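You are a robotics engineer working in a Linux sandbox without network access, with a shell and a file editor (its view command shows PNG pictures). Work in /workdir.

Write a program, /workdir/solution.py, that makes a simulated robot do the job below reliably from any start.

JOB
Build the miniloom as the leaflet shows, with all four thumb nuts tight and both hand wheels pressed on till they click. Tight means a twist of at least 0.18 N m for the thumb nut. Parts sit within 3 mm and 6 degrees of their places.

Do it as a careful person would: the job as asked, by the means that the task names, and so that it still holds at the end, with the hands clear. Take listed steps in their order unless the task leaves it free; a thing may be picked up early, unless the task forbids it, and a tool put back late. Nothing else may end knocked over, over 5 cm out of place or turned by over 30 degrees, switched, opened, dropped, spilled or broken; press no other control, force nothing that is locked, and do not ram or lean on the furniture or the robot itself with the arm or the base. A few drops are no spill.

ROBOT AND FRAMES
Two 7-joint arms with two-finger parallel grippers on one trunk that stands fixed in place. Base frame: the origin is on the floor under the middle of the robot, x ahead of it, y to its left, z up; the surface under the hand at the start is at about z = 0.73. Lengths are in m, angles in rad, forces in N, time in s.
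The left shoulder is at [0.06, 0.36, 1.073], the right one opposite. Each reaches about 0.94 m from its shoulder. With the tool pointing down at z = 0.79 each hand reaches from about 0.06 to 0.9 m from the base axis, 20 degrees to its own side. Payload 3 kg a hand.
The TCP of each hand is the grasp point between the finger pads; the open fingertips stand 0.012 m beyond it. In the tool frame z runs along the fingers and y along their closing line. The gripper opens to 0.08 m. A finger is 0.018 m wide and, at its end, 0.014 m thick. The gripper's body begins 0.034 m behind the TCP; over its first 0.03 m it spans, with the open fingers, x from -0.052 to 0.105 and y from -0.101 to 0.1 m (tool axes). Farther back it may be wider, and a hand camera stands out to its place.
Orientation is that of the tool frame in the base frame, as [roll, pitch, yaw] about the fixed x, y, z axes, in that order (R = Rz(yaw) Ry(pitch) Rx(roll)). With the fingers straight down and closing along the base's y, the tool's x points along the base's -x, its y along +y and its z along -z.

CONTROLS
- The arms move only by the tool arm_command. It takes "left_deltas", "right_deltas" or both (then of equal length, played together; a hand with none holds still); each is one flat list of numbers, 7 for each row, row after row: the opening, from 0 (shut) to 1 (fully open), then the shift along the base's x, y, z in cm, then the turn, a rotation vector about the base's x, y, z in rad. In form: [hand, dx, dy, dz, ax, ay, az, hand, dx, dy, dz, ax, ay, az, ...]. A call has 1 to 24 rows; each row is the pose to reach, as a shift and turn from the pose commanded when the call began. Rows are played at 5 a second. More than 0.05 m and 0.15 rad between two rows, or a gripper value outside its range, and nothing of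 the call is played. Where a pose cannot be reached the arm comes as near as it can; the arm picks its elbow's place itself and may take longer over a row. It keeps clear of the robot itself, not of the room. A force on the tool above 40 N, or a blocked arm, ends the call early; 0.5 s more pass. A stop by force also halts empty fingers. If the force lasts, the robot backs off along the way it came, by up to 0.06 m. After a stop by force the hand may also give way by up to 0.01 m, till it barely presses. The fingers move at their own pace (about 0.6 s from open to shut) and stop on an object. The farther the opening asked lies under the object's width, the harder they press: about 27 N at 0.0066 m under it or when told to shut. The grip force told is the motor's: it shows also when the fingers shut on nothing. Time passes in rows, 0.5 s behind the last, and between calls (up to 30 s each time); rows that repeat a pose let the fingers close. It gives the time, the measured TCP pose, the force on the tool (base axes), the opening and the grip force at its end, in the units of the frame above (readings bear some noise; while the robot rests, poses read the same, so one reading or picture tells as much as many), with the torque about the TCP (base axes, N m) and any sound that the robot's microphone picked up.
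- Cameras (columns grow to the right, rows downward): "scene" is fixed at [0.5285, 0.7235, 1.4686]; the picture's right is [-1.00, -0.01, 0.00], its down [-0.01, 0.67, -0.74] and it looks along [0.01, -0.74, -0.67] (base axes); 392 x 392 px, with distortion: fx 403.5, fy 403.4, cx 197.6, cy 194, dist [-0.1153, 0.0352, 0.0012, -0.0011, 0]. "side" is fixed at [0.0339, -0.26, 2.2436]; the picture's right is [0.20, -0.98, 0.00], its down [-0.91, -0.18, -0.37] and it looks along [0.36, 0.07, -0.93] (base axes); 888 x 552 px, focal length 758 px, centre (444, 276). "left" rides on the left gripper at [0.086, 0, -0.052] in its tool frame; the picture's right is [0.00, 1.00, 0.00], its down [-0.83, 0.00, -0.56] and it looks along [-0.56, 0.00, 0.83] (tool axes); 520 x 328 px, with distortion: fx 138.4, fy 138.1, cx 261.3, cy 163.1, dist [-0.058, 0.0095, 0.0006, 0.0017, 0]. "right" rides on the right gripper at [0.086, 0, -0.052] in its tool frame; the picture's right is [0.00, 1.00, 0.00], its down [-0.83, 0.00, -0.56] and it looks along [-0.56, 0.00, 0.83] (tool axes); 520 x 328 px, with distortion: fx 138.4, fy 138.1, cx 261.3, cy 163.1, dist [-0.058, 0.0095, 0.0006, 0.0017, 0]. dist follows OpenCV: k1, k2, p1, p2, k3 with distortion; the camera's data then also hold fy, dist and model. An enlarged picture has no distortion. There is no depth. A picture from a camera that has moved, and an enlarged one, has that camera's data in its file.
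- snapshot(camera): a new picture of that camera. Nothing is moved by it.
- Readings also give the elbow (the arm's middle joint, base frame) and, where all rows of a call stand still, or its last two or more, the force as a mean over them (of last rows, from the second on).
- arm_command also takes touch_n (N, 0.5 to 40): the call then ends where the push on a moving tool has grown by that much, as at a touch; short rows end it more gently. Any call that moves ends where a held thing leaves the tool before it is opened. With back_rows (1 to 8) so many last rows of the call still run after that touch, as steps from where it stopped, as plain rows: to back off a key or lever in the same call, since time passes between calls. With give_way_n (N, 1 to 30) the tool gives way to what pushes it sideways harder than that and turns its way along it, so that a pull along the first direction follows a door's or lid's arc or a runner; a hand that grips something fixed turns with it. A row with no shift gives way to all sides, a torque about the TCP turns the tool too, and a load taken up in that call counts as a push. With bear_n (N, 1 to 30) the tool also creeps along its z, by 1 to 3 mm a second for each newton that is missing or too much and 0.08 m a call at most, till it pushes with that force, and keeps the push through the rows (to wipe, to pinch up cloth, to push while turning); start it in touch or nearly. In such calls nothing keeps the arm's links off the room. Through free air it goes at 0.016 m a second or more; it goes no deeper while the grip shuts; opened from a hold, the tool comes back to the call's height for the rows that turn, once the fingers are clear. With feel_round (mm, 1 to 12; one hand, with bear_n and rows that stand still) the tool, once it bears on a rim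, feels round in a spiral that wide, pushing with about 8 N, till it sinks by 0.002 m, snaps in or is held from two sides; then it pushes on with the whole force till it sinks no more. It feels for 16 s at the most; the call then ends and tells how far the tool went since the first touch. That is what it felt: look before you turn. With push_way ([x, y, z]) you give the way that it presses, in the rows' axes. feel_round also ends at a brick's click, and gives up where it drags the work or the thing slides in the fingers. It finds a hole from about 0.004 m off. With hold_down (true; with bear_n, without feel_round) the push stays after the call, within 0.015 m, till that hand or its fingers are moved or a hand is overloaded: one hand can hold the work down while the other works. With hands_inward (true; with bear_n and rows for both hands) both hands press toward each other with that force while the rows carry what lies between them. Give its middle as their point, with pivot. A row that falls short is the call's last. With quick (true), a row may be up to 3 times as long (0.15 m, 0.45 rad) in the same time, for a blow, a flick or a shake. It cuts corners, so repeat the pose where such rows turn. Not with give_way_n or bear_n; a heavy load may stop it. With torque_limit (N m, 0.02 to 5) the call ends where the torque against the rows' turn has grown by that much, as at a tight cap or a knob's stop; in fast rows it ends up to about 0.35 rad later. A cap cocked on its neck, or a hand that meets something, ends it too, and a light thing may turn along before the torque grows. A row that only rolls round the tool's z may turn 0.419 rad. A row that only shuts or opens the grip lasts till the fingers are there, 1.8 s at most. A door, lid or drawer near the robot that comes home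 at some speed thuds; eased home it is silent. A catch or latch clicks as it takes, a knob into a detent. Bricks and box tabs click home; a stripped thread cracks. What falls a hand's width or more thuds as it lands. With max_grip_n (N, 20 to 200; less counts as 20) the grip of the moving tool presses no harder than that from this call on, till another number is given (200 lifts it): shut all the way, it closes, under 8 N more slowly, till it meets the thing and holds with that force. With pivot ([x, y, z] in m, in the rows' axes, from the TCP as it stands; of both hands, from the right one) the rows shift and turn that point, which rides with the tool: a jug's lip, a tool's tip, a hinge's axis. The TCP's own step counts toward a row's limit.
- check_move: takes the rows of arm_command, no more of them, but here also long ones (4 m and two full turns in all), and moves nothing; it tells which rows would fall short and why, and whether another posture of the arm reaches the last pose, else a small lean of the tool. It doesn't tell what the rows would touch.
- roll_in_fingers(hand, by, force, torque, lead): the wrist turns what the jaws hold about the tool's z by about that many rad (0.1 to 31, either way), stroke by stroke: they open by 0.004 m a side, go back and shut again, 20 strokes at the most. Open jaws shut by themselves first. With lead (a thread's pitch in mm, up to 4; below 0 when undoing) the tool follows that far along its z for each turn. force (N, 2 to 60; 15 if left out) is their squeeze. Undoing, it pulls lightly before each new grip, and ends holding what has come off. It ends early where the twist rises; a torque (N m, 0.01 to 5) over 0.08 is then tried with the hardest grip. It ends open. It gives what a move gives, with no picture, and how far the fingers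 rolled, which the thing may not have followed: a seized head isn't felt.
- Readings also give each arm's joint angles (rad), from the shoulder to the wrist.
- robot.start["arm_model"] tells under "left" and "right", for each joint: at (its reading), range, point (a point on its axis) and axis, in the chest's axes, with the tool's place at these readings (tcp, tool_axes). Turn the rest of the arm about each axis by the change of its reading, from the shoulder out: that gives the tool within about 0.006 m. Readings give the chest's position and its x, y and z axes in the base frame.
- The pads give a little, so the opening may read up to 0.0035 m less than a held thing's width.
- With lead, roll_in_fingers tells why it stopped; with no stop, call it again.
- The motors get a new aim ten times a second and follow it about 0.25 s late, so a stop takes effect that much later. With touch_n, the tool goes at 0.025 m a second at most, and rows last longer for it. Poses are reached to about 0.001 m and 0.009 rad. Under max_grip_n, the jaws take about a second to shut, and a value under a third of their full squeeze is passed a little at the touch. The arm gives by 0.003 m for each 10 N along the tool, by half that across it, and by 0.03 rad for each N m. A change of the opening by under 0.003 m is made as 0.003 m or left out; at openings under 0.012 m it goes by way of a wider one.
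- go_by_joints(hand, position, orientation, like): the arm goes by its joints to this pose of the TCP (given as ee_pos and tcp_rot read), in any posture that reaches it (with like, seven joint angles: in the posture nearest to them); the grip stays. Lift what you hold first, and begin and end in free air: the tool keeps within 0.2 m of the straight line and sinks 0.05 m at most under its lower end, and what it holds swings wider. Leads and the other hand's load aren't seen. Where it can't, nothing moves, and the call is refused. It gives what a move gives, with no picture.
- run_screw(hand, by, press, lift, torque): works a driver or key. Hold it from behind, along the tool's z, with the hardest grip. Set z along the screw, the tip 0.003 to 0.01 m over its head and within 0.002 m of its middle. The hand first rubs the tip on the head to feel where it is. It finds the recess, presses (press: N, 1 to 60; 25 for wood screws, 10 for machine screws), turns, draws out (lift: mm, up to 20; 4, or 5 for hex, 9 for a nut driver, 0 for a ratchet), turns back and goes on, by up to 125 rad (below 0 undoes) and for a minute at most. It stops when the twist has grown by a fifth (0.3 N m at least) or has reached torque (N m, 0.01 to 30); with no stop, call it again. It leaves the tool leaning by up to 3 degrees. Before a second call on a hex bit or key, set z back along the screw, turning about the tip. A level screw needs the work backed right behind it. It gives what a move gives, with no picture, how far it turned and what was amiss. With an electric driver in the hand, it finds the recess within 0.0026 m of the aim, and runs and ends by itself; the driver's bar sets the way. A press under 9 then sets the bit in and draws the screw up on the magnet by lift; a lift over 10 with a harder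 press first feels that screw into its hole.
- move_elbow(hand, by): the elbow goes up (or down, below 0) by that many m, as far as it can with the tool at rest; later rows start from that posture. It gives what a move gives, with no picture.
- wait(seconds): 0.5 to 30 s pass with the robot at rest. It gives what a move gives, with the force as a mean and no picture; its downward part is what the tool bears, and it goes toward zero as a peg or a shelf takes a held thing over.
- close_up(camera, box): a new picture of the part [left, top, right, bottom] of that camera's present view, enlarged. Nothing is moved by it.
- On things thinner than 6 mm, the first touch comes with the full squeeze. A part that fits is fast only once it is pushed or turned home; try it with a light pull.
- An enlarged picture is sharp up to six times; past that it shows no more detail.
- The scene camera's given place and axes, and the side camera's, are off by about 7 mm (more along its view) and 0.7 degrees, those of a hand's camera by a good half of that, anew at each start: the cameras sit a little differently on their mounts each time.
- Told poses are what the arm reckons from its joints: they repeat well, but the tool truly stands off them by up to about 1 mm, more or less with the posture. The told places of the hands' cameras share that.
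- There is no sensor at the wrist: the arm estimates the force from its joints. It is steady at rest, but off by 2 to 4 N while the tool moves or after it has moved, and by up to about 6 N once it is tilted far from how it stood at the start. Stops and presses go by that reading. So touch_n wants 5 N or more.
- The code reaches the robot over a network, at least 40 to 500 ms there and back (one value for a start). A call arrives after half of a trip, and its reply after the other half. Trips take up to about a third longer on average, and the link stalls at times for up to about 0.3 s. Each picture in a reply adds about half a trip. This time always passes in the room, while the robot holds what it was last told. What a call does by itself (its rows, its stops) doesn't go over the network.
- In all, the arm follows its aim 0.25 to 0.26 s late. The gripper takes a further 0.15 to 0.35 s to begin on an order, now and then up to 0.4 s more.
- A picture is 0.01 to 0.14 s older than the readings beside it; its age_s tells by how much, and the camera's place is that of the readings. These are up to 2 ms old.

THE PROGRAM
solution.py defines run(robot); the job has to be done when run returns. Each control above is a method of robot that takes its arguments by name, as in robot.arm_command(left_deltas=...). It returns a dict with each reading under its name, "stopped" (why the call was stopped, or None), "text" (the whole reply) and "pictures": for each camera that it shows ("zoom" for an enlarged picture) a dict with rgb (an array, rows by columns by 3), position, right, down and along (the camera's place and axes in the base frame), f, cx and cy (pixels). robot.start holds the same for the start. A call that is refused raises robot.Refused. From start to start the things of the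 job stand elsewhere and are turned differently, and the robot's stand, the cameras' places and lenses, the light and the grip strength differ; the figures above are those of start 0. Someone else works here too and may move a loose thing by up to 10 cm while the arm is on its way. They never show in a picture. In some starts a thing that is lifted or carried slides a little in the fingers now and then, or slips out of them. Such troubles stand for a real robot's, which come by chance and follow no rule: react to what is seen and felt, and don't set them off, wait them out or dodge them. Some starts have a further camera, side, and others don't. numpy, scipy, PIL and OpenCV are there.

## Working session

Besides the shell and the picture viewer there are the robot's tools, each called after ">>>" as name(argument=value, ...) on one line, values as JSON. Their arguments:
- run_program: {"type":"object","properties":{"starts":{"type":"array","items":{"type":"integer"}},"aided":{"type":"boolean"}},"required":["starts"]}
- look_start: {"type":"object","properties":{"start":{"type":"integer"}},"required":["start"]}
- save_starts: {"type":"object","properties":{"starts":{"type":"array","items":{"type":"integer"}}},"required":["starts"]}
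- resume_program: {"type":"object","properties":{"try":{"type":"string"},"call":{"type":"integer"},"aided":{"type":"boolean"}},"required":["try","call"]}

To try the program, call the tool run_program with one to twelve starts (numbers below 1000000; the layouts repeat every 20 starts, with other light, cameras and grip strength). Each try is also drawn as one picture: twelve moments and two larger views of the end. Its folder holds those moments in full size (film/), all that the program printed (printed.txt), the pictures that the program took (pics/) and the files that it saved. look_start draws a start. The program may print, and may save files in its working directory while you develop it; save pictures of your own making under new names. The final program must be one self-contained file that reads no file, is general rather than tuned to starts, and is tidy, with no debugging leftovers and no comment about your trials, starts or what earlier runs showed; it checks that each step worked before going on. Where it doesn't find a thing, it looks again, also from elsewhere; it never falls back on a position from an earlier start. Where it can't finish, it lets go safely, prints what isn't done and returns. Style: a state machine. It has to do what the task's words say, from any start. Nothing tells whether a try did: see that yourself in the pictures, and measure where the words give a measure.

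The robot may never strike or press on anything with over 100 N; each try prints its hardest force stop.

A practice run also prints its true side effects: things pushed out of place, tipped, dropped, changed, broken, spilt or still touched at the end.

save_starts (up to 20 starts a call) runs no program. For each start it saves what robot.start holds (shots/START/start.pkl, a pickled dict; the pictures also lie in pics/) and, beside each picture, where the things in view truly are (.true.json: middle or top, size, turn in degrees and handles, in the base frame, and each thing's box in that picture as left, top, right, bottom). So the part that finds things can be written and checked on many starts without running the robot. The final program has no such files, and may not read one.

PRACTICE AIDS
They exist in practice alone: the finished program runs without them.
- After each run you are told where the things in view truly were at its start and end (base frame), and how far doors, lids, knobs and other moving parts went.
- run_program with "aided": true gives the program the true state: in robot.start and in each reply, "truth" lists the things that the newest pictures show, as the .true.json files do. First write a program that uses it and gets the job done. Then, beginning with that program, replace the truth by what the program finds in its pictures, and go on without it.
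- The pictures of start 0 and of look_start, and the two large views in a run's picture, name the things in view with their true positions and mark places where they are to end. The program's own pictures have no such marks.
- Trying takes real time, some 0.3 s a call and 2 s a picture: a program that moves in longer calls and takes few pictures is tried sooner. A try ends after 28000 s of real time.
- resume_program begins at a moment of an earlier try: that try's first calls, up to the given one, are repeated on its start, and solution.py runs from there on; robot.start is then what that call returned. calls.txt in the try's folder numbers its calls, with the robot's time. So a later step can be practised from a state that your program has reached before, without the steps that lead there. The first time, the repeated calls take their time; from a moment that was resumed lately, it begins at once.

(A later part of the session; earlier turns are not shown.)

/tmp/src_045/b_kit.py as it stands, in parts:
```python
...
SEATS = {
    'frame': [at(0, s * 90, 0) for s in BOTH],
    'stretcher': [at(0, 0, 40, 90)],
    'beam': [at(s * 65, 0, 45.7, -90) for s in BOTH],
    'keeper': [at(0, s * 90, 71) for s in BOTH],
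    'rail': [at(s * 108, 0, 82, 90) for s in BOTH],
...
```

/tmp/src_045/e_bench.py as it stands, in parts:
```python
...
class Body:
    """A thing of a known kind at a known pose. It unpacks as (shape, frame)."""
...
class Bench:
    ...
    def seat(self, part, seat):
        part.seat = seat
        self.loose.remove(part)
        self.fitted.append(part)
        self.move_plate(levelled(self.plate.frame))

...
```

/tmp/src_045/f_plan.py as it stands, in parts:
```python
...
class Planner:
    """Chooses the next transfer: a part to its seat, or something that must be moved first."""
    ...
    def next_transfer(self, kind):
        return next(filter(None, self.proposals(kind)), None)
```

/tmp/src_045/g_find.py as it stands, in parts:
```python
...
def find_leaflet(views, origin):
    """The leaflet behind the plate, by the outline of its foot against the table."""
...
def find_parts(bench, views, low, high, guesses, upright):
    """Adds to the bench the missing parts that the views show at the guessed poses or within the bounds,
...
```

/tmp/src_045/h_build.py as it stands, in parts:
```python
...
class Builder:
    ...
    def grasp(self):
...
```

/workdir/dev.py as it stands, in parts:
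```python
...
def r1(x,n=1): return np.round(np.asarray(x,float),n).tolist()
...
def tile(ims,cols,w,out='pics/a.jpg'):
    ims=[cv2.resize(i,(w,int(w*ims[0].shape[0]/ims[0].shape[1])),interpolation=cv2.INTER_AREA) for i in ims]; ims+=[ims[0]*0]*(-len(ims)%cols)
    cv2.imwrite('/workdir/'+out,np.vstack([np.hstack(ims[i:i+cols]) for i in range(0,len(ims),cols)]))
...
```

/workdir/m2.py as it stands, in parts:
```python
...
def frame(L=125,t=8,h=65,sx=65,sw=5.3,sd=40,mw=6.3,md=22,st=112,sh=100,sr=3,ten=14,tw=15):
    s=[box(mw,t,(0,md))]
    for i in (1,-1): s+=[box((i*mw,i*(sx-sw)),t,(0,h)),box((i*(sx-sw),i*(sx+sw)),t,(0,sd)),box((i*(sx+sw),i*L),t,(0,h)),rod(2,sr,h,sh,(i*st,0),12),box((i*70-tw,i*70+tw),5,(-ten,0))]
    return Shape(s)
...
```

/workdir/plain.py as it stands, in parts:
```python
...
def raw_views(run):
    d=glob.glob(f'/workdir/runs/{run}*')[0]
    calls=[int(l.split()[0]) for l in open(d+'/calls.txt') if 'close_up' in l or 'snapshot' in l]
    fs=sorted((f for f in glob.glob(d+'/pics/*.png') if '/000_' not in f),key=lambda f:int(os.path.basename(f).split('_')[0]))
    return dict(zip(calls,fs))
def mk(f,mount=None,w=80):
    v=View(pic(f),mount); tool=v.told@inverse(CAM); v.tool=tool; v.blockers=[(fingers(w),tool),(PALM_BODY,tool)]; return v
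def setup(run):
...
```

```bash
cd /workdir; cat src/f_plan.py
```

```text
# ---------------------------------------------------------------- choosing the next move

# For the long parts (mm): width, level of the fingertips, places along the part for the fingers, and
# where along the tool's x the part's middle is best held, so that the camera looks down on its end.
LONG_GRIPS = {
    'frame': (16, 44, (20, 34, 48, 82), 20),
    'stretcher': (12, -17, (0, 20, 40, 55, 70, 85), -20),
    'beam': (26, -10, (10, 25, 40, 50, 60, 70), -10),
    'keeper': (16, -3.3, (15, 30, 45, 60, 75, 90, 105, 118), -30),
    'rail': (24, -4, (12, 28, 44, 60, 74, 86, 98), -12),
    'heddle': (8, -16, (5, 25, 45, 65), -25),
}
# Ways to pinch a part that has fallen over: closing direction, width, depth of the fingertips, and places (mm).
PINCHES = {
    'frame': [(Z, 66, 6.5, [(s * x, 0, 33) for s in BOTH for x in (20, 43)])],
    'stretcher': [(way, width, 4.5, [(s * x, 0, z) for s in BOTH for x in (30, 50, 70)])
                  for way, width, z in ((Z, 30, -15), (Y, 12, -8))],
    'keeper': [(Z, 10, 6, [(s * x, 0, 0) for s in BOTH for x in (30, 55, 80, 115)])],
    'rail': [(Z, 12, 6, [(s * x, 0, 0) for s in BOTH for x in (30, 52, 74)])],
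    'nut': [(turn(Z * np.radians(yaw)) @ X, 26, 2.5, [(0, 0, 2)]) for yaw in range(0, 180, 15)],
    'wheel': [(Z, 42, 4, [(0, 0, 0)])],
    'block': [(way, width, 6, [(0, 0, z) for z in (8, 16)]) for way, width in ((X, 36), (Y, 16))],
    'heddle': [(Z, 18, 2.7, [(s * 94, 0, -9) for s in BOTH])],
}
MEETING = np.array([0.45, 0, 1.08])
FINGER_ROOM, PALM_ROOM, AMPLE_ROOM = 1 * MM, 4 * MM, 6 * MM
EASY, FEASIBLE = 5.0, 99.0


class Grasp:
    """A way to hold a part: `tool` is the tool's pose in the part's frame. In a rough grasp the part may roll."""

    def __init__(self, rotation, tips, width, cost, up=Z, rough=False):
        self.tool = pose((np.array(tips) + 9 * abs(rotation[:, 0] @ up) * up) * MM, rotation) @ at(0, 0, -12)
        self.width, self.cost, self.rough = width, cost, rough


def tool_turned(yaw, pitch):
    return turn(Z * np.radians(yaw)) @ turn(Y * np.radians(pitch)) @ DOWN


@functools.lru_cache(maxsize=None)
def grasps(kind):
    """The ways to hold a kind of part, the best first."""
    found = []
    if kind in LONG_GRIPS:
        width, level, places, best = LONG_GRIPS[kind]
        for place, side, yaw, pitch in itertools.product(places, BOTH, (0, 180), (0, 12, -12, 25, -25, 40, -40)):
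            middle = side * place * (1 if yaw == 0 else -1)
            cost = abs(middle - best) / 50 + max(place - 55, 0) / 30 + abs(pitch) / 20
            found.append(Grasp(tool_turned(yaw, pitch), (side * place, 0, level), width, cost))
    elif kind == 'nut':
        for yaw, pitch in itertools.product(range(0, 360, 15), (0, 15, -15, 30, -30)):
            found.append(Grasp(tool_turned(yaw, pitch), (0, 0, -3.5), 26, abs(pitch) / 20))
    elif kind == 'block':
        for yaw, level, pitch in itertools.product(range(0, 360, 90), (26, 38), (0, 15, -15, 30, -30, 45, -45)):
            cost = abs(pitch) / 20 + (yaw % 180) / 180 + (level - 26) / 15
            found.append(Grasp(tool_turned(yaw, pitch), (0, 0, level), 36 if yaw % 180 else 16, cost))
    else:
        for roll, lean, yaw in itertools.product(range(-30, 31, 10), (30, 37, 44, 52, 60), (180, 0)):
            rotation = turn(X * np.radians(roll)) @ turn(Y * np.radians(lean)) @ tool_turned(yaw, 0)
            found.append(Grasp(rotation, (0, 0, 0), 42, abs(roll) / 30 + (lean - 30) / 30 + (yaw == 0) * 2))
            found[-1].tool[:3, 3] = np.array([9, 0, 3.5]) * MM
    return clear_of_hand(kind, found)


@functools.lru_cache(maxsize=None)
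def pinches(kind):
    """The ways to take a part from the side or from below, in order to hand it over."""
    found = []
    for closing, width, depth, places in PINCHES.get(kind, ()):
        for place, side, lean, sense in itertools.product(places, range(4), (0, 18, -18, 36, -36), BOTH):
            up = turn(closing * side * np.pi / 2) @ (Y if closing[2] else Z)
            along = turn(closing * np.radians(lean)) @ -up
            rotation = np.c_[np.cross(sense * closing, along), sense * closing, along]
            found.append(Grasp(rotation, place - depth * up, width, EASY + abs(lean) / 20 + abs(place[0]) / 50, up))
    return clear_of_hand(kind, found)


def headings(kind, frame):
    """Level frames with their x along a part as it lies; level jaws can close along their y."""
    axes = frame[:3, {'nut': [2], 'block': [2, 0, 1]}.get(kind, [0])].T
    return [pose(frame[:3, 3], turn(Z * np.arctan2(axis[1], axis[0]))) for axis in axes]


def rough_grasps(kind, frame, heading):
    """The ways to take a part with level jaws, however it lies."""
    found, floor = [], (TABLE_Z - frame[2, 3]) / MM + 1
    x, y, z = carry(inverse(heading) @ frame, SHAPES[kind].skin).T / MM
    for place in np.linspace(x.min() + 6, x.max() - 6, 17) if kind in LONG_GRIPS else [x.mean()]:
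        across, up = y[np.abs(x - place) < 9], z[np.abs(x - place) < 9]
        contact = min(up[np.abs(across - side) < 0.5].max() for side in (across.min(), across.max()))
        for doubt, level in enumerate(np.unique(np.maximum([contact - 8, contact - 4, up.max() - 9], floor))):
            held = across[up > level]
            if not len(held) or not np.ptp(across) - 4 < np.ptp(held) < 70:
                continue
            for yaw, pitch in itertools.product((0, 180), range(-48, 49, 12)):
                cost = 3 + doubt + abs(place - x.mean()) / 40 + abs(pitch) / 30
                tips = place, (held.min() + held.max()) / 2, level
                found.append(Grasp(tool_turned(yaw, pitch), tips, round(np.ptp(held)), cost, rough=True))
                found[-1].tool = inverse(frame) @ heading @ found[-1].tool
    return clear_of_hand(kind, found)


def clear_of_hand(kind, found):
    def clear(grasp):
        points = carry(inverse(grasp.tool), SHAPES[kind].skin)
        return PALM.distance(points).min() > 3 * MM and fingers(grasp.width + 5).distance(points).min() > 0

    return sorted(filter(clear, found), key=lambda grasp: grasp.cost)


@functools.lru_cache(maxsize=None)
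def can_share(first, second):
    """Whether two hands can hold a part at once with these grasps, and each can draw back."""
    for back, (own, other) in itertools.product((0, 15, 35, 60), ((first, second), (second, first))):
        points = carry(at(0, 0, back) @ inverse(own.tool) @ other.tool, np.vstack([PALM.skin, fingers(other.width).skin]))
        if PALM.distance(points).min() < PALM_ROOM or fingers(own.width + 12).distance(points).min() < 2 * MM:
            return False
    return True


def meeting(holds):
    """The part's pose in the air at which the hands best reach it with their grasps, or None."""
    left, right = holds['left'].tool, holds['right'].tool
    across = Rotation.align_vectors([Y], [unit(carry(left, -FLANGE * Z) - carry(right, -FLANGE * Z))])[0].as_matrix()
    rated = []
    for spin in np.radians(range(0, 360, 15)):
        frame = pose(MEETING, turn(Y * spin) @ across) @ pose(-(left[:3, 3] + right[:3, 3]) / 2)
        tools = {hand: frame @ grasp.tool for hand, grasp in holds.items()}
        margin = min(reach_margin(hand, tool @ at(0, 0, back)) for hand, tool in tools.items() for back in (0, -130))
        if margin > 0.01 and all(tool[2, 2] < 0.2 and tool[0, 2] > -0.4 for tool in tools.values()):
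            rated.append((min(margin, 0.06) - 0.01 * sum(tool[2, 2] for tool in tools.values()), frame))
    return max(rated, key=lambda pair: pair[0], default=(0, None))[1]


def likenesses(kind):
    """The turns of a part that leave it as good as before."""
    if kind == 'wheel':
        return [pose(rotation=turn(X * np.radians(roll))) for roll in range(-30, 31, 10)]
    return [at(0, 0, 0, yaw) for yaw in range(0, 360, {'beam': 360, 'nut': 45}.get(kind, 180))]


def on_peg(kind, frame):
    return kind == 'wheel' and abs(frame[1, 0]) > 0.9 and frame[2, 3] > TABLE_Z + 0.026


def way_out(kind, frame):
    """The direction in which a part leaves its seat or rest."""
    return frame[:3, 0] if on_peg(kind, frame) else Z


def way_in(tool):
    """The most nearly upward direction in which the fingers slide along what is between them."""
    return unit(Z - tool[2, 1] * tool[:3, 1])


class Site:
    """A place where a part lies or may go, among other bodies. It rates the grasps there."""

    def __init__(self, kind, frame, bodies, part=None, seat=None):
        self.kind, self.frame, self.bodies, self.part, self.seat = kind, frame, bodies, part, seat
        self.known = {}

    def crowd(self):
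        skins = [body.skin for body in self.bodies]
        points, owners = np.vstack(skins), np.repeat(np.arange(len(skins)), [len(skin) for skin in skins])
        near = length(points - self.frame[:3, 3]) < 0.25 + 0.6 * (points[:, 2] - TABLE_Z)
        near &= points[:, 2] > self.frame[2, 3] - 0.04
        return points[near], owners[near]

    def gaps(self, grasp):
        """For each body: how much room to spare it leaves the hand on its way in."""
        if grasp not in self.known:
            points, owners = self.crowd
            tool, gaps = self.frame @ grasp.tool, np.full(len(self.bodies), AMPLE_ROOM)
            out = 0.02 * way_out(self.kind, self.frame)
            for shift in (0 * out, out, out + 0.025 * way_in(tool)):
                x, y, z = local = tool[:3, :3].T @ (points - tool[:3, 3] - shift).T
                close = (np.abs(y) < 0.113) & (x > -0.073) & (x < 0.12) & (z < 0.02)
                for shape, room, chosen in ((PALM, PALM_ROOM, close & (z < -0.023)),
                                            (fingers(grasp.width + 5), FINGER_ROOM, close & (np.abs(x) < 0.017))):
                    if chosen.any():
                        np.minimum.at(gaps, owners[chosen], shape.distance(local[:, chosen].T) - room)
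                if gaps.min() < 0:
                    break
            self.known[grasp] = gaps
        return self.known[grasp]

    def strain(self, hand, grasp):
        """What the grasp costs here apart from the neighbours; infinite where it can't be made."""
        tool = self.frame @ grasp.tool
        margin = reach_margin(hand, tool)
        tilted = self.seat is not None and (abs(tool[2, 1]) > 0.05 or self.kind == 'nut' and abs(tool[2, 0]) > 0.05)
        bracing = self.seat is not None and self.kind == 'wheel' and hand == 'left'
        if margin < 0 or tilted or bracing or carry(tool, PALM.corners)[:, 2].min() < TABLE_Z + 2 * PALM_ROOM \
                or carry(tool, fingers(grasp.width + 5).corners)[:, 2].min() < TABLE_Z + 0.5 * MM:
            return np.inf
        bent = np.clip(1 - wrist_margin(hand, tool) / 0.1, 0, 1.5)
        return max(1 - margin / 0.03, bent) + 0.5 * length(tool[:3, 3] - SHOULDERS[hand])

    def cost(self, hand, grasp):
        strain = self.strain(hand, grasp)
        gap = self.gaps(grasp).min() if strain < np.inf else -1
        return strain + 1 - gap / AMPLE_ROOM if gap >= 0 else np.inf

    def takes(self, holds, limit):
        return any(grasp.cost + self.cost(hand, grasp) < limit for grasp in holds if grasp.cost < limit for hand in SIDES)

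    def usable(self, limit):
        return self.takes(grasps(self.kind) + pinches(self.kind), limit)

    def has(self, part):
        """Whether the part is all but here already."""
        return part.upright and length(part.centre - self.frame[:3, 3]) < 0.01

    def opening(self, grasp):
        return (grasp.width + 5) * MM + max(self.gaps(grasp).min(), 0)


class Transfer:
    """One pick and place. With a `sequel`, the place is in the air, where the other hand takes over."""

    def __init__(self, hand, grasp, source, target, cost, sequel=None):
        self.hand, self.grasp, self.source, self.target, self.cost = hand, grasp, source, target, cost
        self.part, self.kind, self.sequel = source.part, source.kind, sequel


class Planner:
    """Chooses the next transfer: a part to its seat, or something that must be moved first."""

    def __init__(self, bench):
        self.bench, self.barred = bench, []

    def bar(self, hand, tool):
        """Notes a tool pose that has not worked out."""
        self.barred.append((hand, tool))

    def is_barred(self, hand, tool):
        return any(hand == other and length(step_between(bad, tool) / ([0.008] * 3 + [0.1] * 3)) < 1
                   for other, bad in self.barred)

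    def source(self, part, bodies=None):
        return Site(part.kind, part.frame, self.bench.bodies(part) if bodies is None else bodies, part)

    def sources(self, part):
        """A wheel that lies flat may be taken as if turned any way round."""
        rolls = range(0, 360, 20) if part.kind == 'wheel' and not part.upright else (0,)
        return [Site(part.kind, part.frame @ pose(rotation=turn(X * np.radians(roll))), self.bench.bodies(part), part)
                for roll in rolls]

    def seats(self, kind, seats=None):
        bench = self.bench
        bodies = bench.when_due(kind) + [part for part in bench.loose if part.kind != kind == bench.next_kind()]
        return [Site(kind, bench.plate.frame @ seat @ twist, bodies, seat=seat @ twist)
                for seat in seats or bench.free_seats(kind) for twist in likenesses(kind)]

    def cheapest(self, sites, hand, grasp):
        rated = [(site.cost(hand, grasp), site) for site in sites if not self.is_barred(hand, site.frame @ grasp.tool)]
        return min(rated, key=lambda pair: pair[0], default=(np.inf, None))

    def best(self, sources, targets, limit, holds=None):
        """The cheapest transfer by one hand, under the limit, from any of the sources to any of the targets."""
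        chosen = None
        for grasp, hand in itertools.product(holds or grasps(sources[0].kind), SIDES):
            cost, ends = grasp.cost, []
            for sites in (sources, targets):
                extra, site = self.cheapest(sites if cost < limit else (), hand, grasp)
                cost, ends = cost + extra, ends + [site]
            if cost < limit:
                chosen, limit = Transfer(hand, grasp, *ends, cost), cost
        return chosen

    def by_both_hands(self, sources, targets):
        """A transfer in which one hand takes the part as it lies and the other puts it in its place."""
        def options(sites, holds):
            rated = [(*self.cheapest(sites, hand, grasp), hand, grasp) for grasp in holds for hand in SIDES]
            return [(cost + grasp.cost, site, hand, grasp) for cost, site, hand, grasp in rated if cost < np.inf]

        kind = sources[0].kind
        picks = options(sources, grasps(kind) + pinches(kind))
        pairs = sorted(itertools.product(picks, options(targets, grasps(kind)) if picks else ()),
                       key=lambda pair: pair[0][0] + pair[1][0])
        for (cost, source, giver, first), (more, target, taker, second) in pairs:
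            frame = meeting({giver: first, taker: second}) if giver != taker and can_share(first, second) else None
            if frame is not None and not self.is_barred(giver, frame @ first.tool):
                air = Site(kind, frame, [], source.part)
                return Transfer(giver, first, source, air, cost + more, Transfer(taker, second, air, target, more))
        return None

    def refuges(self, job, held):
        """Places to put down the part that the job has in hand, the likeliest first."""
        frames = [[job.source.frame]] if job.source.bodies and job.kind != 'nut' else []
        frames += [[frame @ twist for twist in likenesses(kind)] for kind, frame in self.bench.rests
                   if kind == job.kind and not overlaps(Body(kind, frame), self.bench.bodies(job.part))]
        frames += self.spots(job.part) if job.kind != 'heddle' else []
        actual = copy.copy(job.grasp)
        actual.tool = pose(inverse(held)[:3, 3] * X + job.grasp.tool[:3, 3] * (Y + Z), held[:3, :3].T)
        for grasp, alike in itertools.product((actual, job.grasp), frames[:60]):
            sites = [Site(job.kind, frame, self.bench.bodies(job.part)) for frame in alike]
            cost, site = self.cheapest(sites, job.hand, grasp)
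            if cost < np.inf and (job.kind == 'wheel' or wrist_margin(job.hand, site.frame @ grasp.tool) > 0.05):
                yield site

    def spots(self, part):
        """Free places for a part, the likeliest first; each is a list of poses that differ only in their turn."""
        bench = self.bench
        rest = next(frame for kind, frame in bench.rests if kind == 'heddle')
        if part.kind == 'heddle' and length((part.frame - rest)[1:3, 3]) < 5 * MM:
            along = part.frame[:3, 0] * np.sign(part.frame[0, 0]) * (1, 1, 0)
            slides = [rest[0, 3] + offset - part.centre[0] for offset in (0.035, -0.035, 0.08, -0.08)]
            return [[shifted(part.frame, along * slide)] for slide in slides if abs(slide) > 0.02]
        return [] if part.kind in ('frame', 'wheel', 'heddle') else self.free_ground(part, np.eye(4))

    def free_ground(self, part, lie):
        """Spots for a part that is turned by `lie`."""
        bench = self.bench
        relief, rated, skin = Relief(bench.bodies(part)), [], carry(lie, part.shape.skin)
        grid = np.dstack(np.meshgrid(*map(np.arange, bench.low, bench.high - (0.2, 0), (0.01, 0.01)))).reshape(-1, 2)
        for floor, yaw in itertools.product((TABLE_Z, bench.plate.centre[2]), (0, 90)):
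            points = grid[:, None] + carry(at(0, 0, 0, yaw), skin[::len(skin) // 120 + 1])[:, :2]
            room = np.minimum(relief.room(floor)[relief.cells(points)].min(1), 0.06)
            edge = np.minimum(points - bench.low, bench.high - points).min((1, 2))
            cost = length(grid - part.centre[:2]) + length(grid - bench.plate.centre[:2]) \
                - 10 * room - 5 * np.minimum(edge, 0.05) + 20 * (floor - TABLE_Z)
            rated += [(cost[i], np.r_[grid[i], floor - skin[:, 2].min()], yaw)
                      for i in np.flatnonzero((room > 0.014) & (edge > 0.015))]
        chosen = []
        for _, place, yaw in sorted(rated, key=lambda spot: spot[0]):
            if all(length(place - other) > 0.045 or yaw != turned for other, turned in chosen):
                chosen.append((place, yaw))
        return [[pose(place) @ at(0, 0, 0, yaw + half) @ lie for half in (0, 180)] for place, yaw in chosen]

    def fish_out(self, part):
        """A transfer that takes a part anyhow and lays it down in the open, as flat as it can."""
        source, kind = self.source(part), part.kind
        for heading in headings(kind, part.frame):
            holds = [grasp for grasp in rough_grasps(kind, part.frame, heading) if source.takes([grasp], FEASIBLE)]
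            lies = [pose(rotation=turn(Y * tilt)) @ inverse(heading) @ part.frame for tilt in np.arange(-1, 1, 0.02)]
            lie = min(lies, key=lambda tilted: ((part.shape.skin.mean(0) - part.shape.corners) @ tilted[2, :3]).max())
            for frames in self.free_ground(part, lie)[:40] if holds else ():
                sites = [Site(kind, frame, source.bodies) for frame in frames]
                plain = rough_grasps(kind, frames[0], headings(kind, frames[0])[0])[:6]
                transfer = sites[0].takes(plain, FEASIBLE) and self.best([source], sites, FEASIBLE, holds)
                if transfer:
                    return transfer
        return None

    def set_aside(self, part, limit, suits=lambda body: True):
        """A transfer to a free place that suits, from which the part can later go to its seat.
        Failing that, one to a place from which the other hand can take it there."""
        source, kind = self.source(part), part.kind
        if not source.usable(limit):
            return None
        present, seats = self.bench.bodies(part), self.seats(kind)
        later = self.bench.when_due(kind) + [other for other in self.bench.loose if other is not part
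                                             and list(SEATS).index(other.kind) >= list(SEATS).index(kind)]
        good, relays = [], []
        for frames in self.spots(part):
            sites = [Site(kind, frame, present) for frame in frames]
            final = [site for site in sites if not self.bench.over_plate(site.frame[:3, 3])
                     and suits(Body(kind, site.frame)) and self.best([Site(kind, site.frame, later)], seats, EASY - 1)]
            transfer = self.best([source], final, limit)
            if transfer:
                return transfer
            good, relays = good + final, relays + [sites]
            if len(good) > 8 and not part.upright:
                return self.by_both_hands([source], good)
        for sites in relays if good else ():
            transfer = self.best([source], sites, limit)
            if transfer and self.best([transfer.target], good[:12], EASY - 1):
                return transfer
        return None

    def make_room(self, sources, targets, limit, depth=1):
        """A transfer that takes a neighbour out of the way of a grasp at one of the sources."""
        def holds(site):
            rough = [] if site.part.upright else rough_grasps(site.kind, site.frame, headings(site.kind, site.frame)[0])
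            return [(site, grasp, hand) for grasp in grasps(site.kind) + pinches(site.kind) + rough for hand in SIDES]

        groups = {}
        for source, grasp, hand in itertools.chain(*map(holds, sources)):
            cost = grasp.cost + source.strain(hand, grasp)
            if cost < limit - 1 and not self.is_barred(hand, source.frame @ grasp.tool):
                blockers = tuple(body for body, gap in zip(source.bodies, source.gaps(grasp)) if gap < 0)
                if blockers and all(body in self.bench.loose for body in blockers) and (
                        not targets or any(cost + target.cost(hand, grasp) < limit - 1 for target in targets)):
                    groups.setdefault((source, blockers), []).append(grasp)
        ordered = sorted(groups, key=lambda key: len(key[1]))[:5]
        for source, blockers in ordered:
            def suits(body):
                site = Site(source.kind, source.frame, [body])
                return any(site.gaps(grasp)[0] >= AMPLE_ROOM / 2 for grasp in groups[source, blockers])

            for blocker in blockers:
                transfer = self.set_aside(blocker, limit, suits)
                if transfer:
                    return transfer
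        for blocker in dict.fromkeys(body for _, blockers in ordered for body in blockers) if depth else ():
            transfer = self.make_room([self.source(blocker)], (), limit, depth - 1)
            if transfer:
                return transfer
        return None

    def shut_in(self):
        """The loose parts that lie on the plate, or that the growing loom would put out of the hands' reach."""
        bench = self.bench
        return [part for part in bench.loose if part.kind not in ('frame', 'wheel', 'heddle', bench.next_kind())
                and (bench.over_plate(part.centre) or not self.source(part, bench.when_due(part.kind)).usable(EASY - 1))]

    def opening_move(self, sources, shut_in):
        """The frame and seat that leave the most of those parts in reach for the moment."""
        choices = []
        for source, seat in itertools.product(sources, self.bench.free_seats('frame')):
            transfer = self.best([source], self.seats('frame', [seat]), FEASIBLE)
            if transfer:
                after = [Body('frame', transfer.target.frame)]
                freed = sum(self.source(part, self.bench.bodies(part, source.part) + after).usable(EASY)
                            for part in shut_in)
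                choices.append((transfer.cost - 10 * freed, transfer))
        return min(choices, key=lambda choice: choice[0], default=(0, None))[1]

    def proposals(self, kind):
        """Transfers, or None where there is no such transfer, the most wanted first. Fallen parts go first."""
        due, seats = [part for part in self.bench.loose if part.kind == kind], self.seats(kind)
        for part in due:
            if not part.upright or self.bench.over_plate(part.centre):
                yield self.best(self.sources(part), [seat for seat in seats if seat.has(part)] or seats, FEASIBLE)
                yield self.by_both_hands(self.sources(part), seats)
                yield self.fish_out(part)
        sources, shut_in = [source for part in due for source in self.sources(part)], self.shut_in()
        for part in shut_in:
            yield self.set_aside(part, FEASIBLE if self.bench.fitted or not part.upright else EASY)
            yield None if part.upright or self.source(part).usable(FEASIBLE) else self.fish_out(part)
        if kind == 'frame' and shut_in:
            yield self.opening_move(sources, shut_in)
        for limit in (EASY, FEASIBLE):
            yield self.best(sources, seats, limit)
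            for part in due:
                yield self.set_aside(part, limit)
            yield self.make_room(sources, seats, limit)
            yield self.by_both_hands(sources, seats) if limit == FEASIBLE else None
            yield self.make_room(sources, (), limit)
        yield from (self.fish_out(part) for part in due
                    if kind not in ('frame', 'heddle') and not on_peg(kind, part.frame))

    def next_transfer(self, kind):
        return next(filter(None, self.proposals(kind)), None)
```

View /workdir/runs/045_start411/film.png

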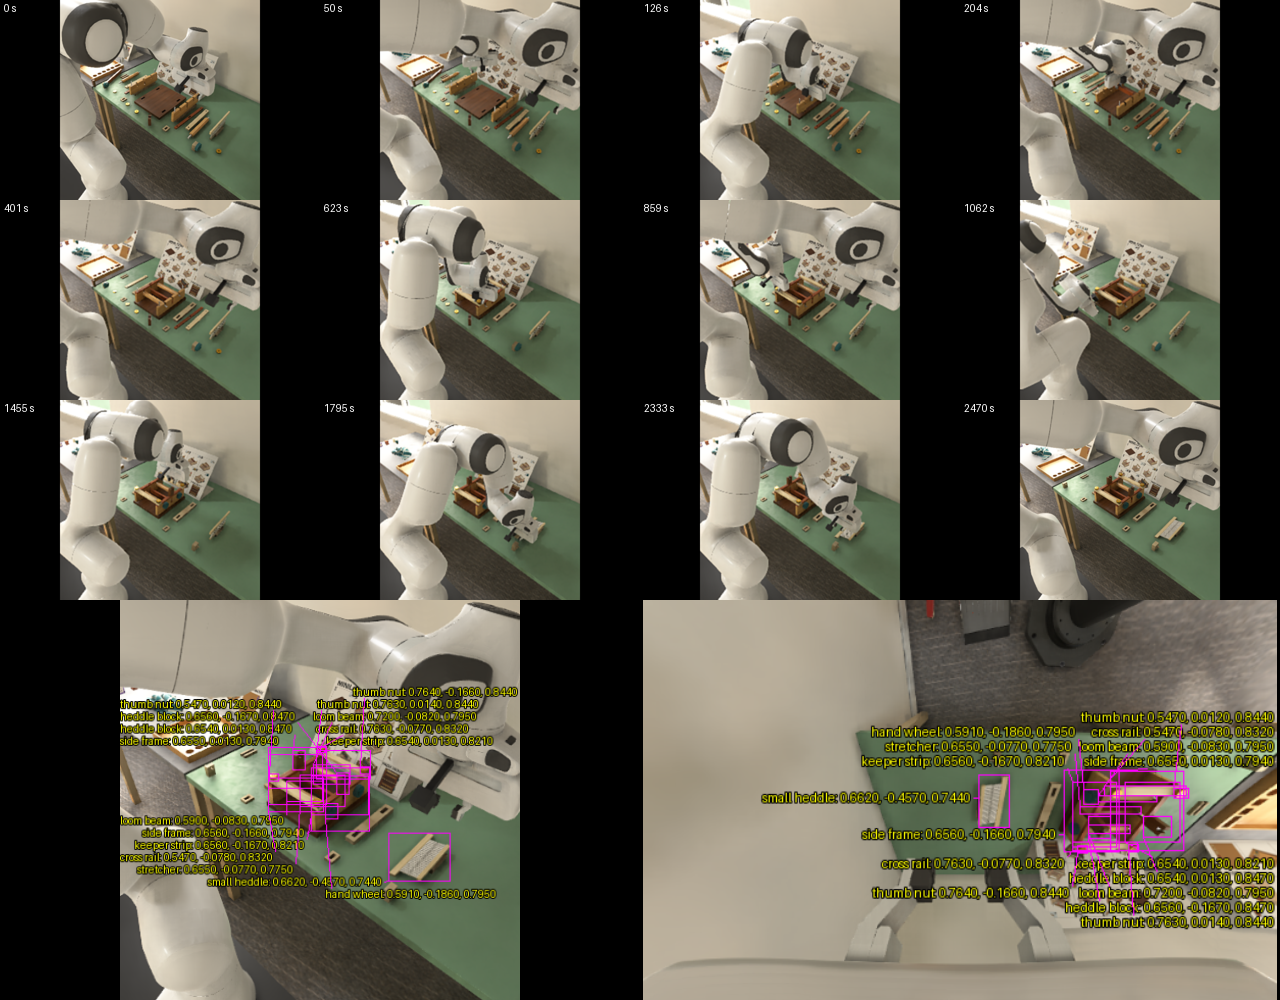

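```bash
cd /workdir && cp solution.py /tmp/solution_045.py && cat plain.py; cat t_why.py; cat t_fall.py; ls runs/045_start411/pics/*.png | wc -l; awk '$1>=770 && $1<=860 {printf "%s:%s:%s ", $1,$2,$4}' runs/045_start411/calls.txt
```

```text
"""views of a run without dev logs"""
from dev import *
def raw_views(run):
    d=glob.glob(f'/workdir/runs/{run}*')[0]
    calls=[int(l.split()[0]) for l in open(d+'/calls.txt') if 'close_up' in l or 'snapshot' in l]
    fs=sorted((f for f in glob.glob(d+'/pics/*.png') if '/000_' not in f),key=lambda f:int(os.path.basename(f).split('_')[0]))
    return dict(zip(calls,fs))
def mk(f,mount=None,w=80):
    v=View(pic(f),mount); tool=v.told@inverse(CAM); v.tool=tool; v.blockers=[(fingers(w),tool),(PALM_BODY,tool)]; return v
def setup(run):
    R=raw_views(run); fs=list(R.values())
    plate=find_base(mk(fs[0]),[]); M={}; plates=[]
    for h,sub in (('right',fs[1:5]),('left',fs[5:9])):
        views=[mk(f) for f in sub]
        starts=[shifted(plate,0.012*way) for way in (0*X,X,-X,Y,-Y)]
        a,M[h],plate=max((fit_mount(views,s) for s in starts),key=lambda f:f[0]); plates.append(plate)
    bench=Bench(nudged(plates[0],step_between(*plates)/2))
    sv=[mk(f,M['left' if i<4 else 'right']) for i,f in enumerate(fs[9:19])]
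    return R,M,bench,sv
from dev import *
import time
for a in sys.argv[1:]:
    run,call=a.split(':'); B=state(run,int(call)); b=B.bench; P=B.planner; k=b.next_kind()
    print(a,k,'barred',len(P.barred))
    for part in b.loose:
        if part.kind!=k: continue
        print(' part',r1((part.centre-b.origin[:3,3])*1e3,0),r1(part.frame[:3,:3].T,2),part.upright)
        src=P.source(part); rows={}
        for g in grasps(k)+pinches(k)+rough_grasps(k,part.frame,headings(k,part.frame)[0]):
            for h in SIDES:
                s=src.strain(h,g)
                if s<np.inf:
                    gp=src.gaps(g); key=(h,g.width,tuple(bd.kind for bd,x in zip(src.bodies,gp) if x<0)); rows.setdefault(key,[]).append(gp.min())
        for key,v in rows.items(): print('   ',key,len(v),round(max(v)*1e3,1))
    t=time.time(); j=P.next_transfer(k); print(' ->',j and (j.hand,j.kind,round(j.cost,1),j.target.seat is not None,bool(j.sequel)),round(time.time()-t,1))
from dev import *
import time
from collections import defaultdict,Counter
rng=np.random.default_rng(1); R=lambda a,d:turn(a*np.radians(d))
LIES={'frame':[R(X,90)],'stretcher':[R(X,90)],'beam':[R(X,0)],'keeper':[R(X,0),R(X,90)],'rail':[R(X,0),R(X,90)],'nut':[R(X,0),R(X,180),R(X,55)],'wheel':[R(Y,-90),R(Y,90),R(X,0)],'block':[R(X,90),R(Y,90)],'heddle':[R(X,90)]}
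for kind in sys.argv[1:]:
  for li,lie in enumerate(LIES[kind]):
    C=Counter(); t=time.process_time(); bad=[]
    for s in (36,37,42,44):
        r=f'024_start{s}'; a=[int(l.split()[0]) for l in open(f'runs/{r}/log.txt') if 'approach ==' in l and f' {kind} ' in l and 'ASIDE' not in l][-1]
        for n in range(3):
            B=state(r,a); b=Bench(B.bench.origin); b.plate,b.fixed,b.loose,b.fitted=B.bench.plate,B.bench.fixed,B.bench.loose,B.bench.fitted; p=B.job.part; c0=p.centre.copy(); rel=Relief(b.bodies(p))
            while 1:
                rot=R(Z,rng.uniform(0,360))@lie; c=c0+(B.job.target.frame[:3,3]-c0)*rng.random()+rng.normal(0,.07,3); c[2]=TABLE_Z-(p.shape.corners@rot.T)[:,2].min(); p.frame=pose(c,rot)
                if rel.heights[rel.cells(p.skin)].max()<TABLE_Z+.001 and (c[:2]>b.low).all() and (c[:2]<b.high).all(): break
            P=Planner(b); T=P.best(P.sources(p),P.seats(kind),FEASIBLE) or P.by_both_hands(P.sources(p),P.seats(kind))
            k='none' if not T else 'both' if T.sequel else 'one'
            if not T: bad.append((r1((c-b.origin[:3,3])[:2]*1e3,0),P.source(p).usable(FEASIBLE)))
            C[k]+=1
    print(kind,li,dict(C),f'{(time.process_time()-t)/12:.1f}s',*bad[:3],flush=True)
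257
770:1514.0:arm_command 771:1516.0:arm_command 772:1518.9:arm_command 773:1519.1:close_up 774:1521.9:arm_command 775:1522.1:close_up 776:1524.9:arm_command 777:1525.1:close_up 778:1528.3:arm_command 779:1528.5:close_up 780:1532.4:check_move 781:1532.6:check_move 782:1537.1:arm_command 783:1537.3:close_up 784:1540.8:arm_command 785:1543.1:arm_command 786:1545.0:arm_command 787:1546.9:arm_command 788:1548.8:arm_command 789:1550.3:arm_command 790:1553.4:arm_command 791:1555.7:arm_command 792:1557.4:arm_command 793:1560.1:arm_command 794:1561.7:go_by_joints 795:1561.9:close_up 796:1564.7:arm_command 797:1564.9:close_up 798:1567.8:arm_command 799:1568.0:close_up 800:1571.2:arm_command 801:1571.4:close_up 802:1573.0:check_move 803:1573.2:check_move 804:1577.5:arm_command 805:1578.6:arm_command 806:1578.8:close_up 807:1582.1:arm_command 808:1584.4:arm_command 809:1586.3:arm_command 810:1588.2:arm_command 811:1589.9:arm_command 812:1591.4:arm_command 813:1594.3:arm_command 814:1596.2:arm_command 815:1598.1:arm_command 816:1601.0:arm_command 817:1601.2:close_up 818:1604.0:arm_command 819:1604.2:close_up 820:1607.2:arm_command 821:1607.4:close_up 822:1610.7:arm_command 823:1610.8:close_up 824:1612.5:check_move 825:1612.7:check_move 826:1617.0:arm_command 827:1618.5:go_by_joints 828:1619.6:arm_command 829:1619.8:close_up 830:1622.9:arm_command 831:1625.2:arm_command 832:1627.1:arm_command 833:1629.0:arm_command 834:1630.7:arm_command 835:1632.2:arm_command 836:1635.3:arm_command 837:1637.2:arm_command 838:1639.1:arm_command 839:1641.8:arm_command 840:1642.0:close_up 841:1644.8:arm_command 842:1645.0:close_up 843:1647.8:arm_command 844:1648.0:close_up 845:1651.2:arm_command 846:1651.5:close_up 847:1653.1:check_move 848:1653.3:check_move 849:1657.6:arm_command 850:1657.8:close_up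 851:1661.4:arm_command 852:1663.7:arm_command 853:1665.5:arm_command 854:1667.5:arm_command 855:1669.2:arm_command 856:1670.8:arm_command 857:1673.6:arm_command 858:1675.3:arm_command 859:1677.2:arm_command 860:1680.1:arm_command 
```

```bash
cd /workdir && sed -i "s/fs\[1:5\]/fs[1:7]/; s/fs\[5:9\]/fs[7:13]/; s/fs\[9:19\]/fs[13:23]/" plain.py && cat > /tmp/h1.py <<'E'
from plain import *
R=raw_views('045_start411'); ks=[k for k in R if k>770]
ims=[cv2.imread(R[k]) for k in ks[1::5][:12]]
tile(ims,4,450)
E
python3 /tmp/h1.py
```

```text
(no output)
```

View /workdir/pics/a.jpg

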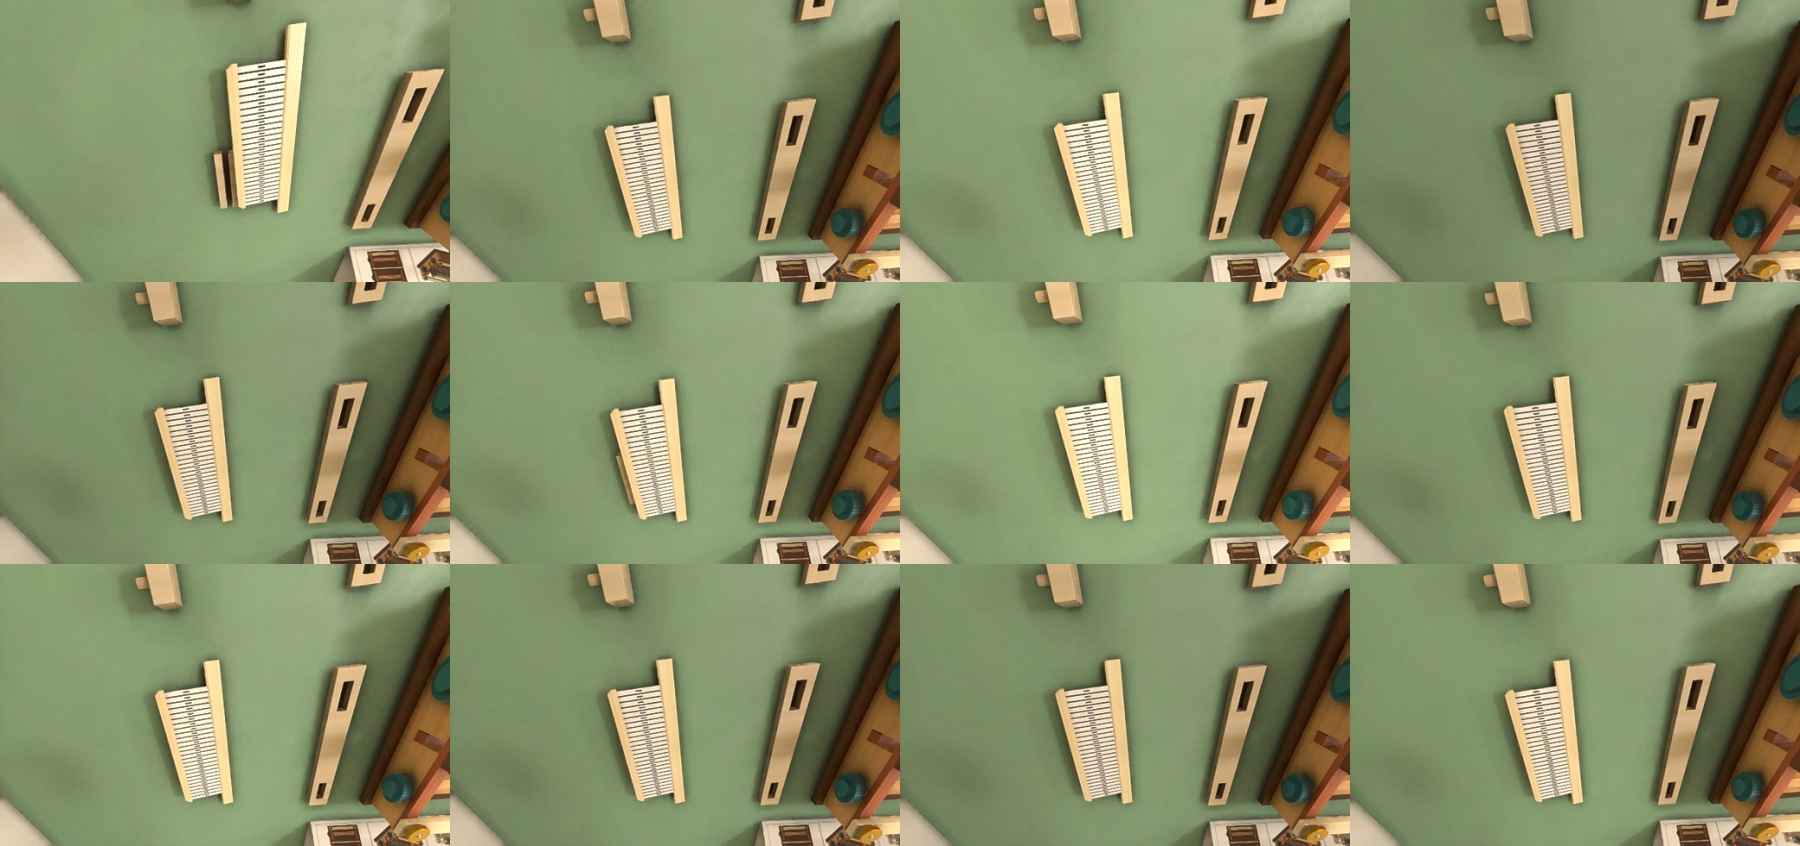

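```bash
cd /workdir && grep -n -A3 "'heddle': Shape" src/b_kit.py; cat > /tmp/h2.py <<'E'
from plain import *
R,M,bench,sv=setup('045_start411')
bench.fixed.append(find_leaflet(sv,bench.origin))
for k in SEATS:
    if k!='heddle':
        for s in SEATS[k]:
            p=Body(k,bench.plate.frame@s); bench.loose.append(p); bench.seat(p,s)
for calls in ((773,775,777,779),(795,797,799,801),(817,819,821,823)):
    bench.loose=[]
    V=[mk(R[c],M['right']) for c in calls]
    c=np.array([.65,-.45]); find_parts(bench,V,c-.28,c+.28,bench.rests,False)
    p=bench.loose[0]; print('part',r1(p.centre*1e3,0),r1(p.frame[:3,:3].T,2))
    P=Planner(bench); j=P.next_transfer('heddle')
    print(' ->',j.hand,j.grasp.width,j.grasp.rough,'at',r1(j.grasp.tool[:3,3]*1e3,0),'target',r1(j.target.frame[:3,3]*1e3,0),r1(j.target.frame[:3,:3].T,2))
    print('    tool',r1((j.target.frame@j.grasp.tool)[:3],3))
print([(b.kind,r1(b.centre*1e3,0)) for b in bench.fixed if 'heddle' in b.kind])
E
python3 /tmp/h2.py
```

```text
37:    'heddle': Shape([box(102, 4, (-18, 0)), box(79, 1, (-70, -18)), box(81, 4, (-82, -70))]),
38-    'frame rest': Shape([box(99.5, 15.3, (0, 17))], [box((s * 54.7, s * 85.3), 5.3, (2, 17)) for s in BOTH]),
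39-    'block rest': Shape([box(18, 12.3, (0, 13))], [box(10.5, 4.5, (2, 13))]),
40-    'wheel rest': Shape([box(15, 10, (0, 42))]),
part [636.0, -396.0, 735.0] [[1.0, 0.02, -0.01], [-0.0, -0.17, -0.99], [-0.02, 0.98, -0.17]]
 -> right 19 True at [96.0, -7.0, -10.0] target [653.0, -338.0, 735.0] [[-1.0, 0.0, -0.01], [0.01, 0.17, -0.99], [0.0, -0.99, -0.17]]
    tool [[1.0, -0.0, 0.0, 0.557], [-0.0, -1.0, 0.0, -0.329], [0.0, 0.0, -1.0, 0.743]]
part [664.0, -418.0, 735.0] [[-1.0, 0.0, 0.0], [0.0, 0.22, 0.98], [0.0, 0.98, -0.22]]
 -> right 19 True at [96.0, 6.0, -10.0] target [663.0, -418.0, 734.0] [[-1.0, 0.0, 0.0], [0.0, 0.22, 0.98], [-0.0, 0.98, -0.22]]
    tool [[-1.0, 0.0, 0.0, 0.567], [0.0, 1.0, 0.0, -0.426], [-0.0, -0.0, -1.0, 0.743]]
part [662.0, -418.0, 735.0] [[-1.0, 0.0, 0.0], [0.0, 0.22, 0.98], [0.0, 0.98, -0.22]]
 -> right 19 True at [96.0, 6.0, -10.0] target [663.0, -418.0, 734.0] [[-1.0, 0.0, 0.0], [0.0, 0.22, 0.98], [-0.0, 0.98, -0.22]]
    tool [[-1.0, 0.0, 0.0, 0.567], [0.0, 1.0, -0.0, -0.426], [-0.0, 0.0, -1.0, 0.743]]
[('heddle rest', [680.0, -489.0, 730.0])]
```

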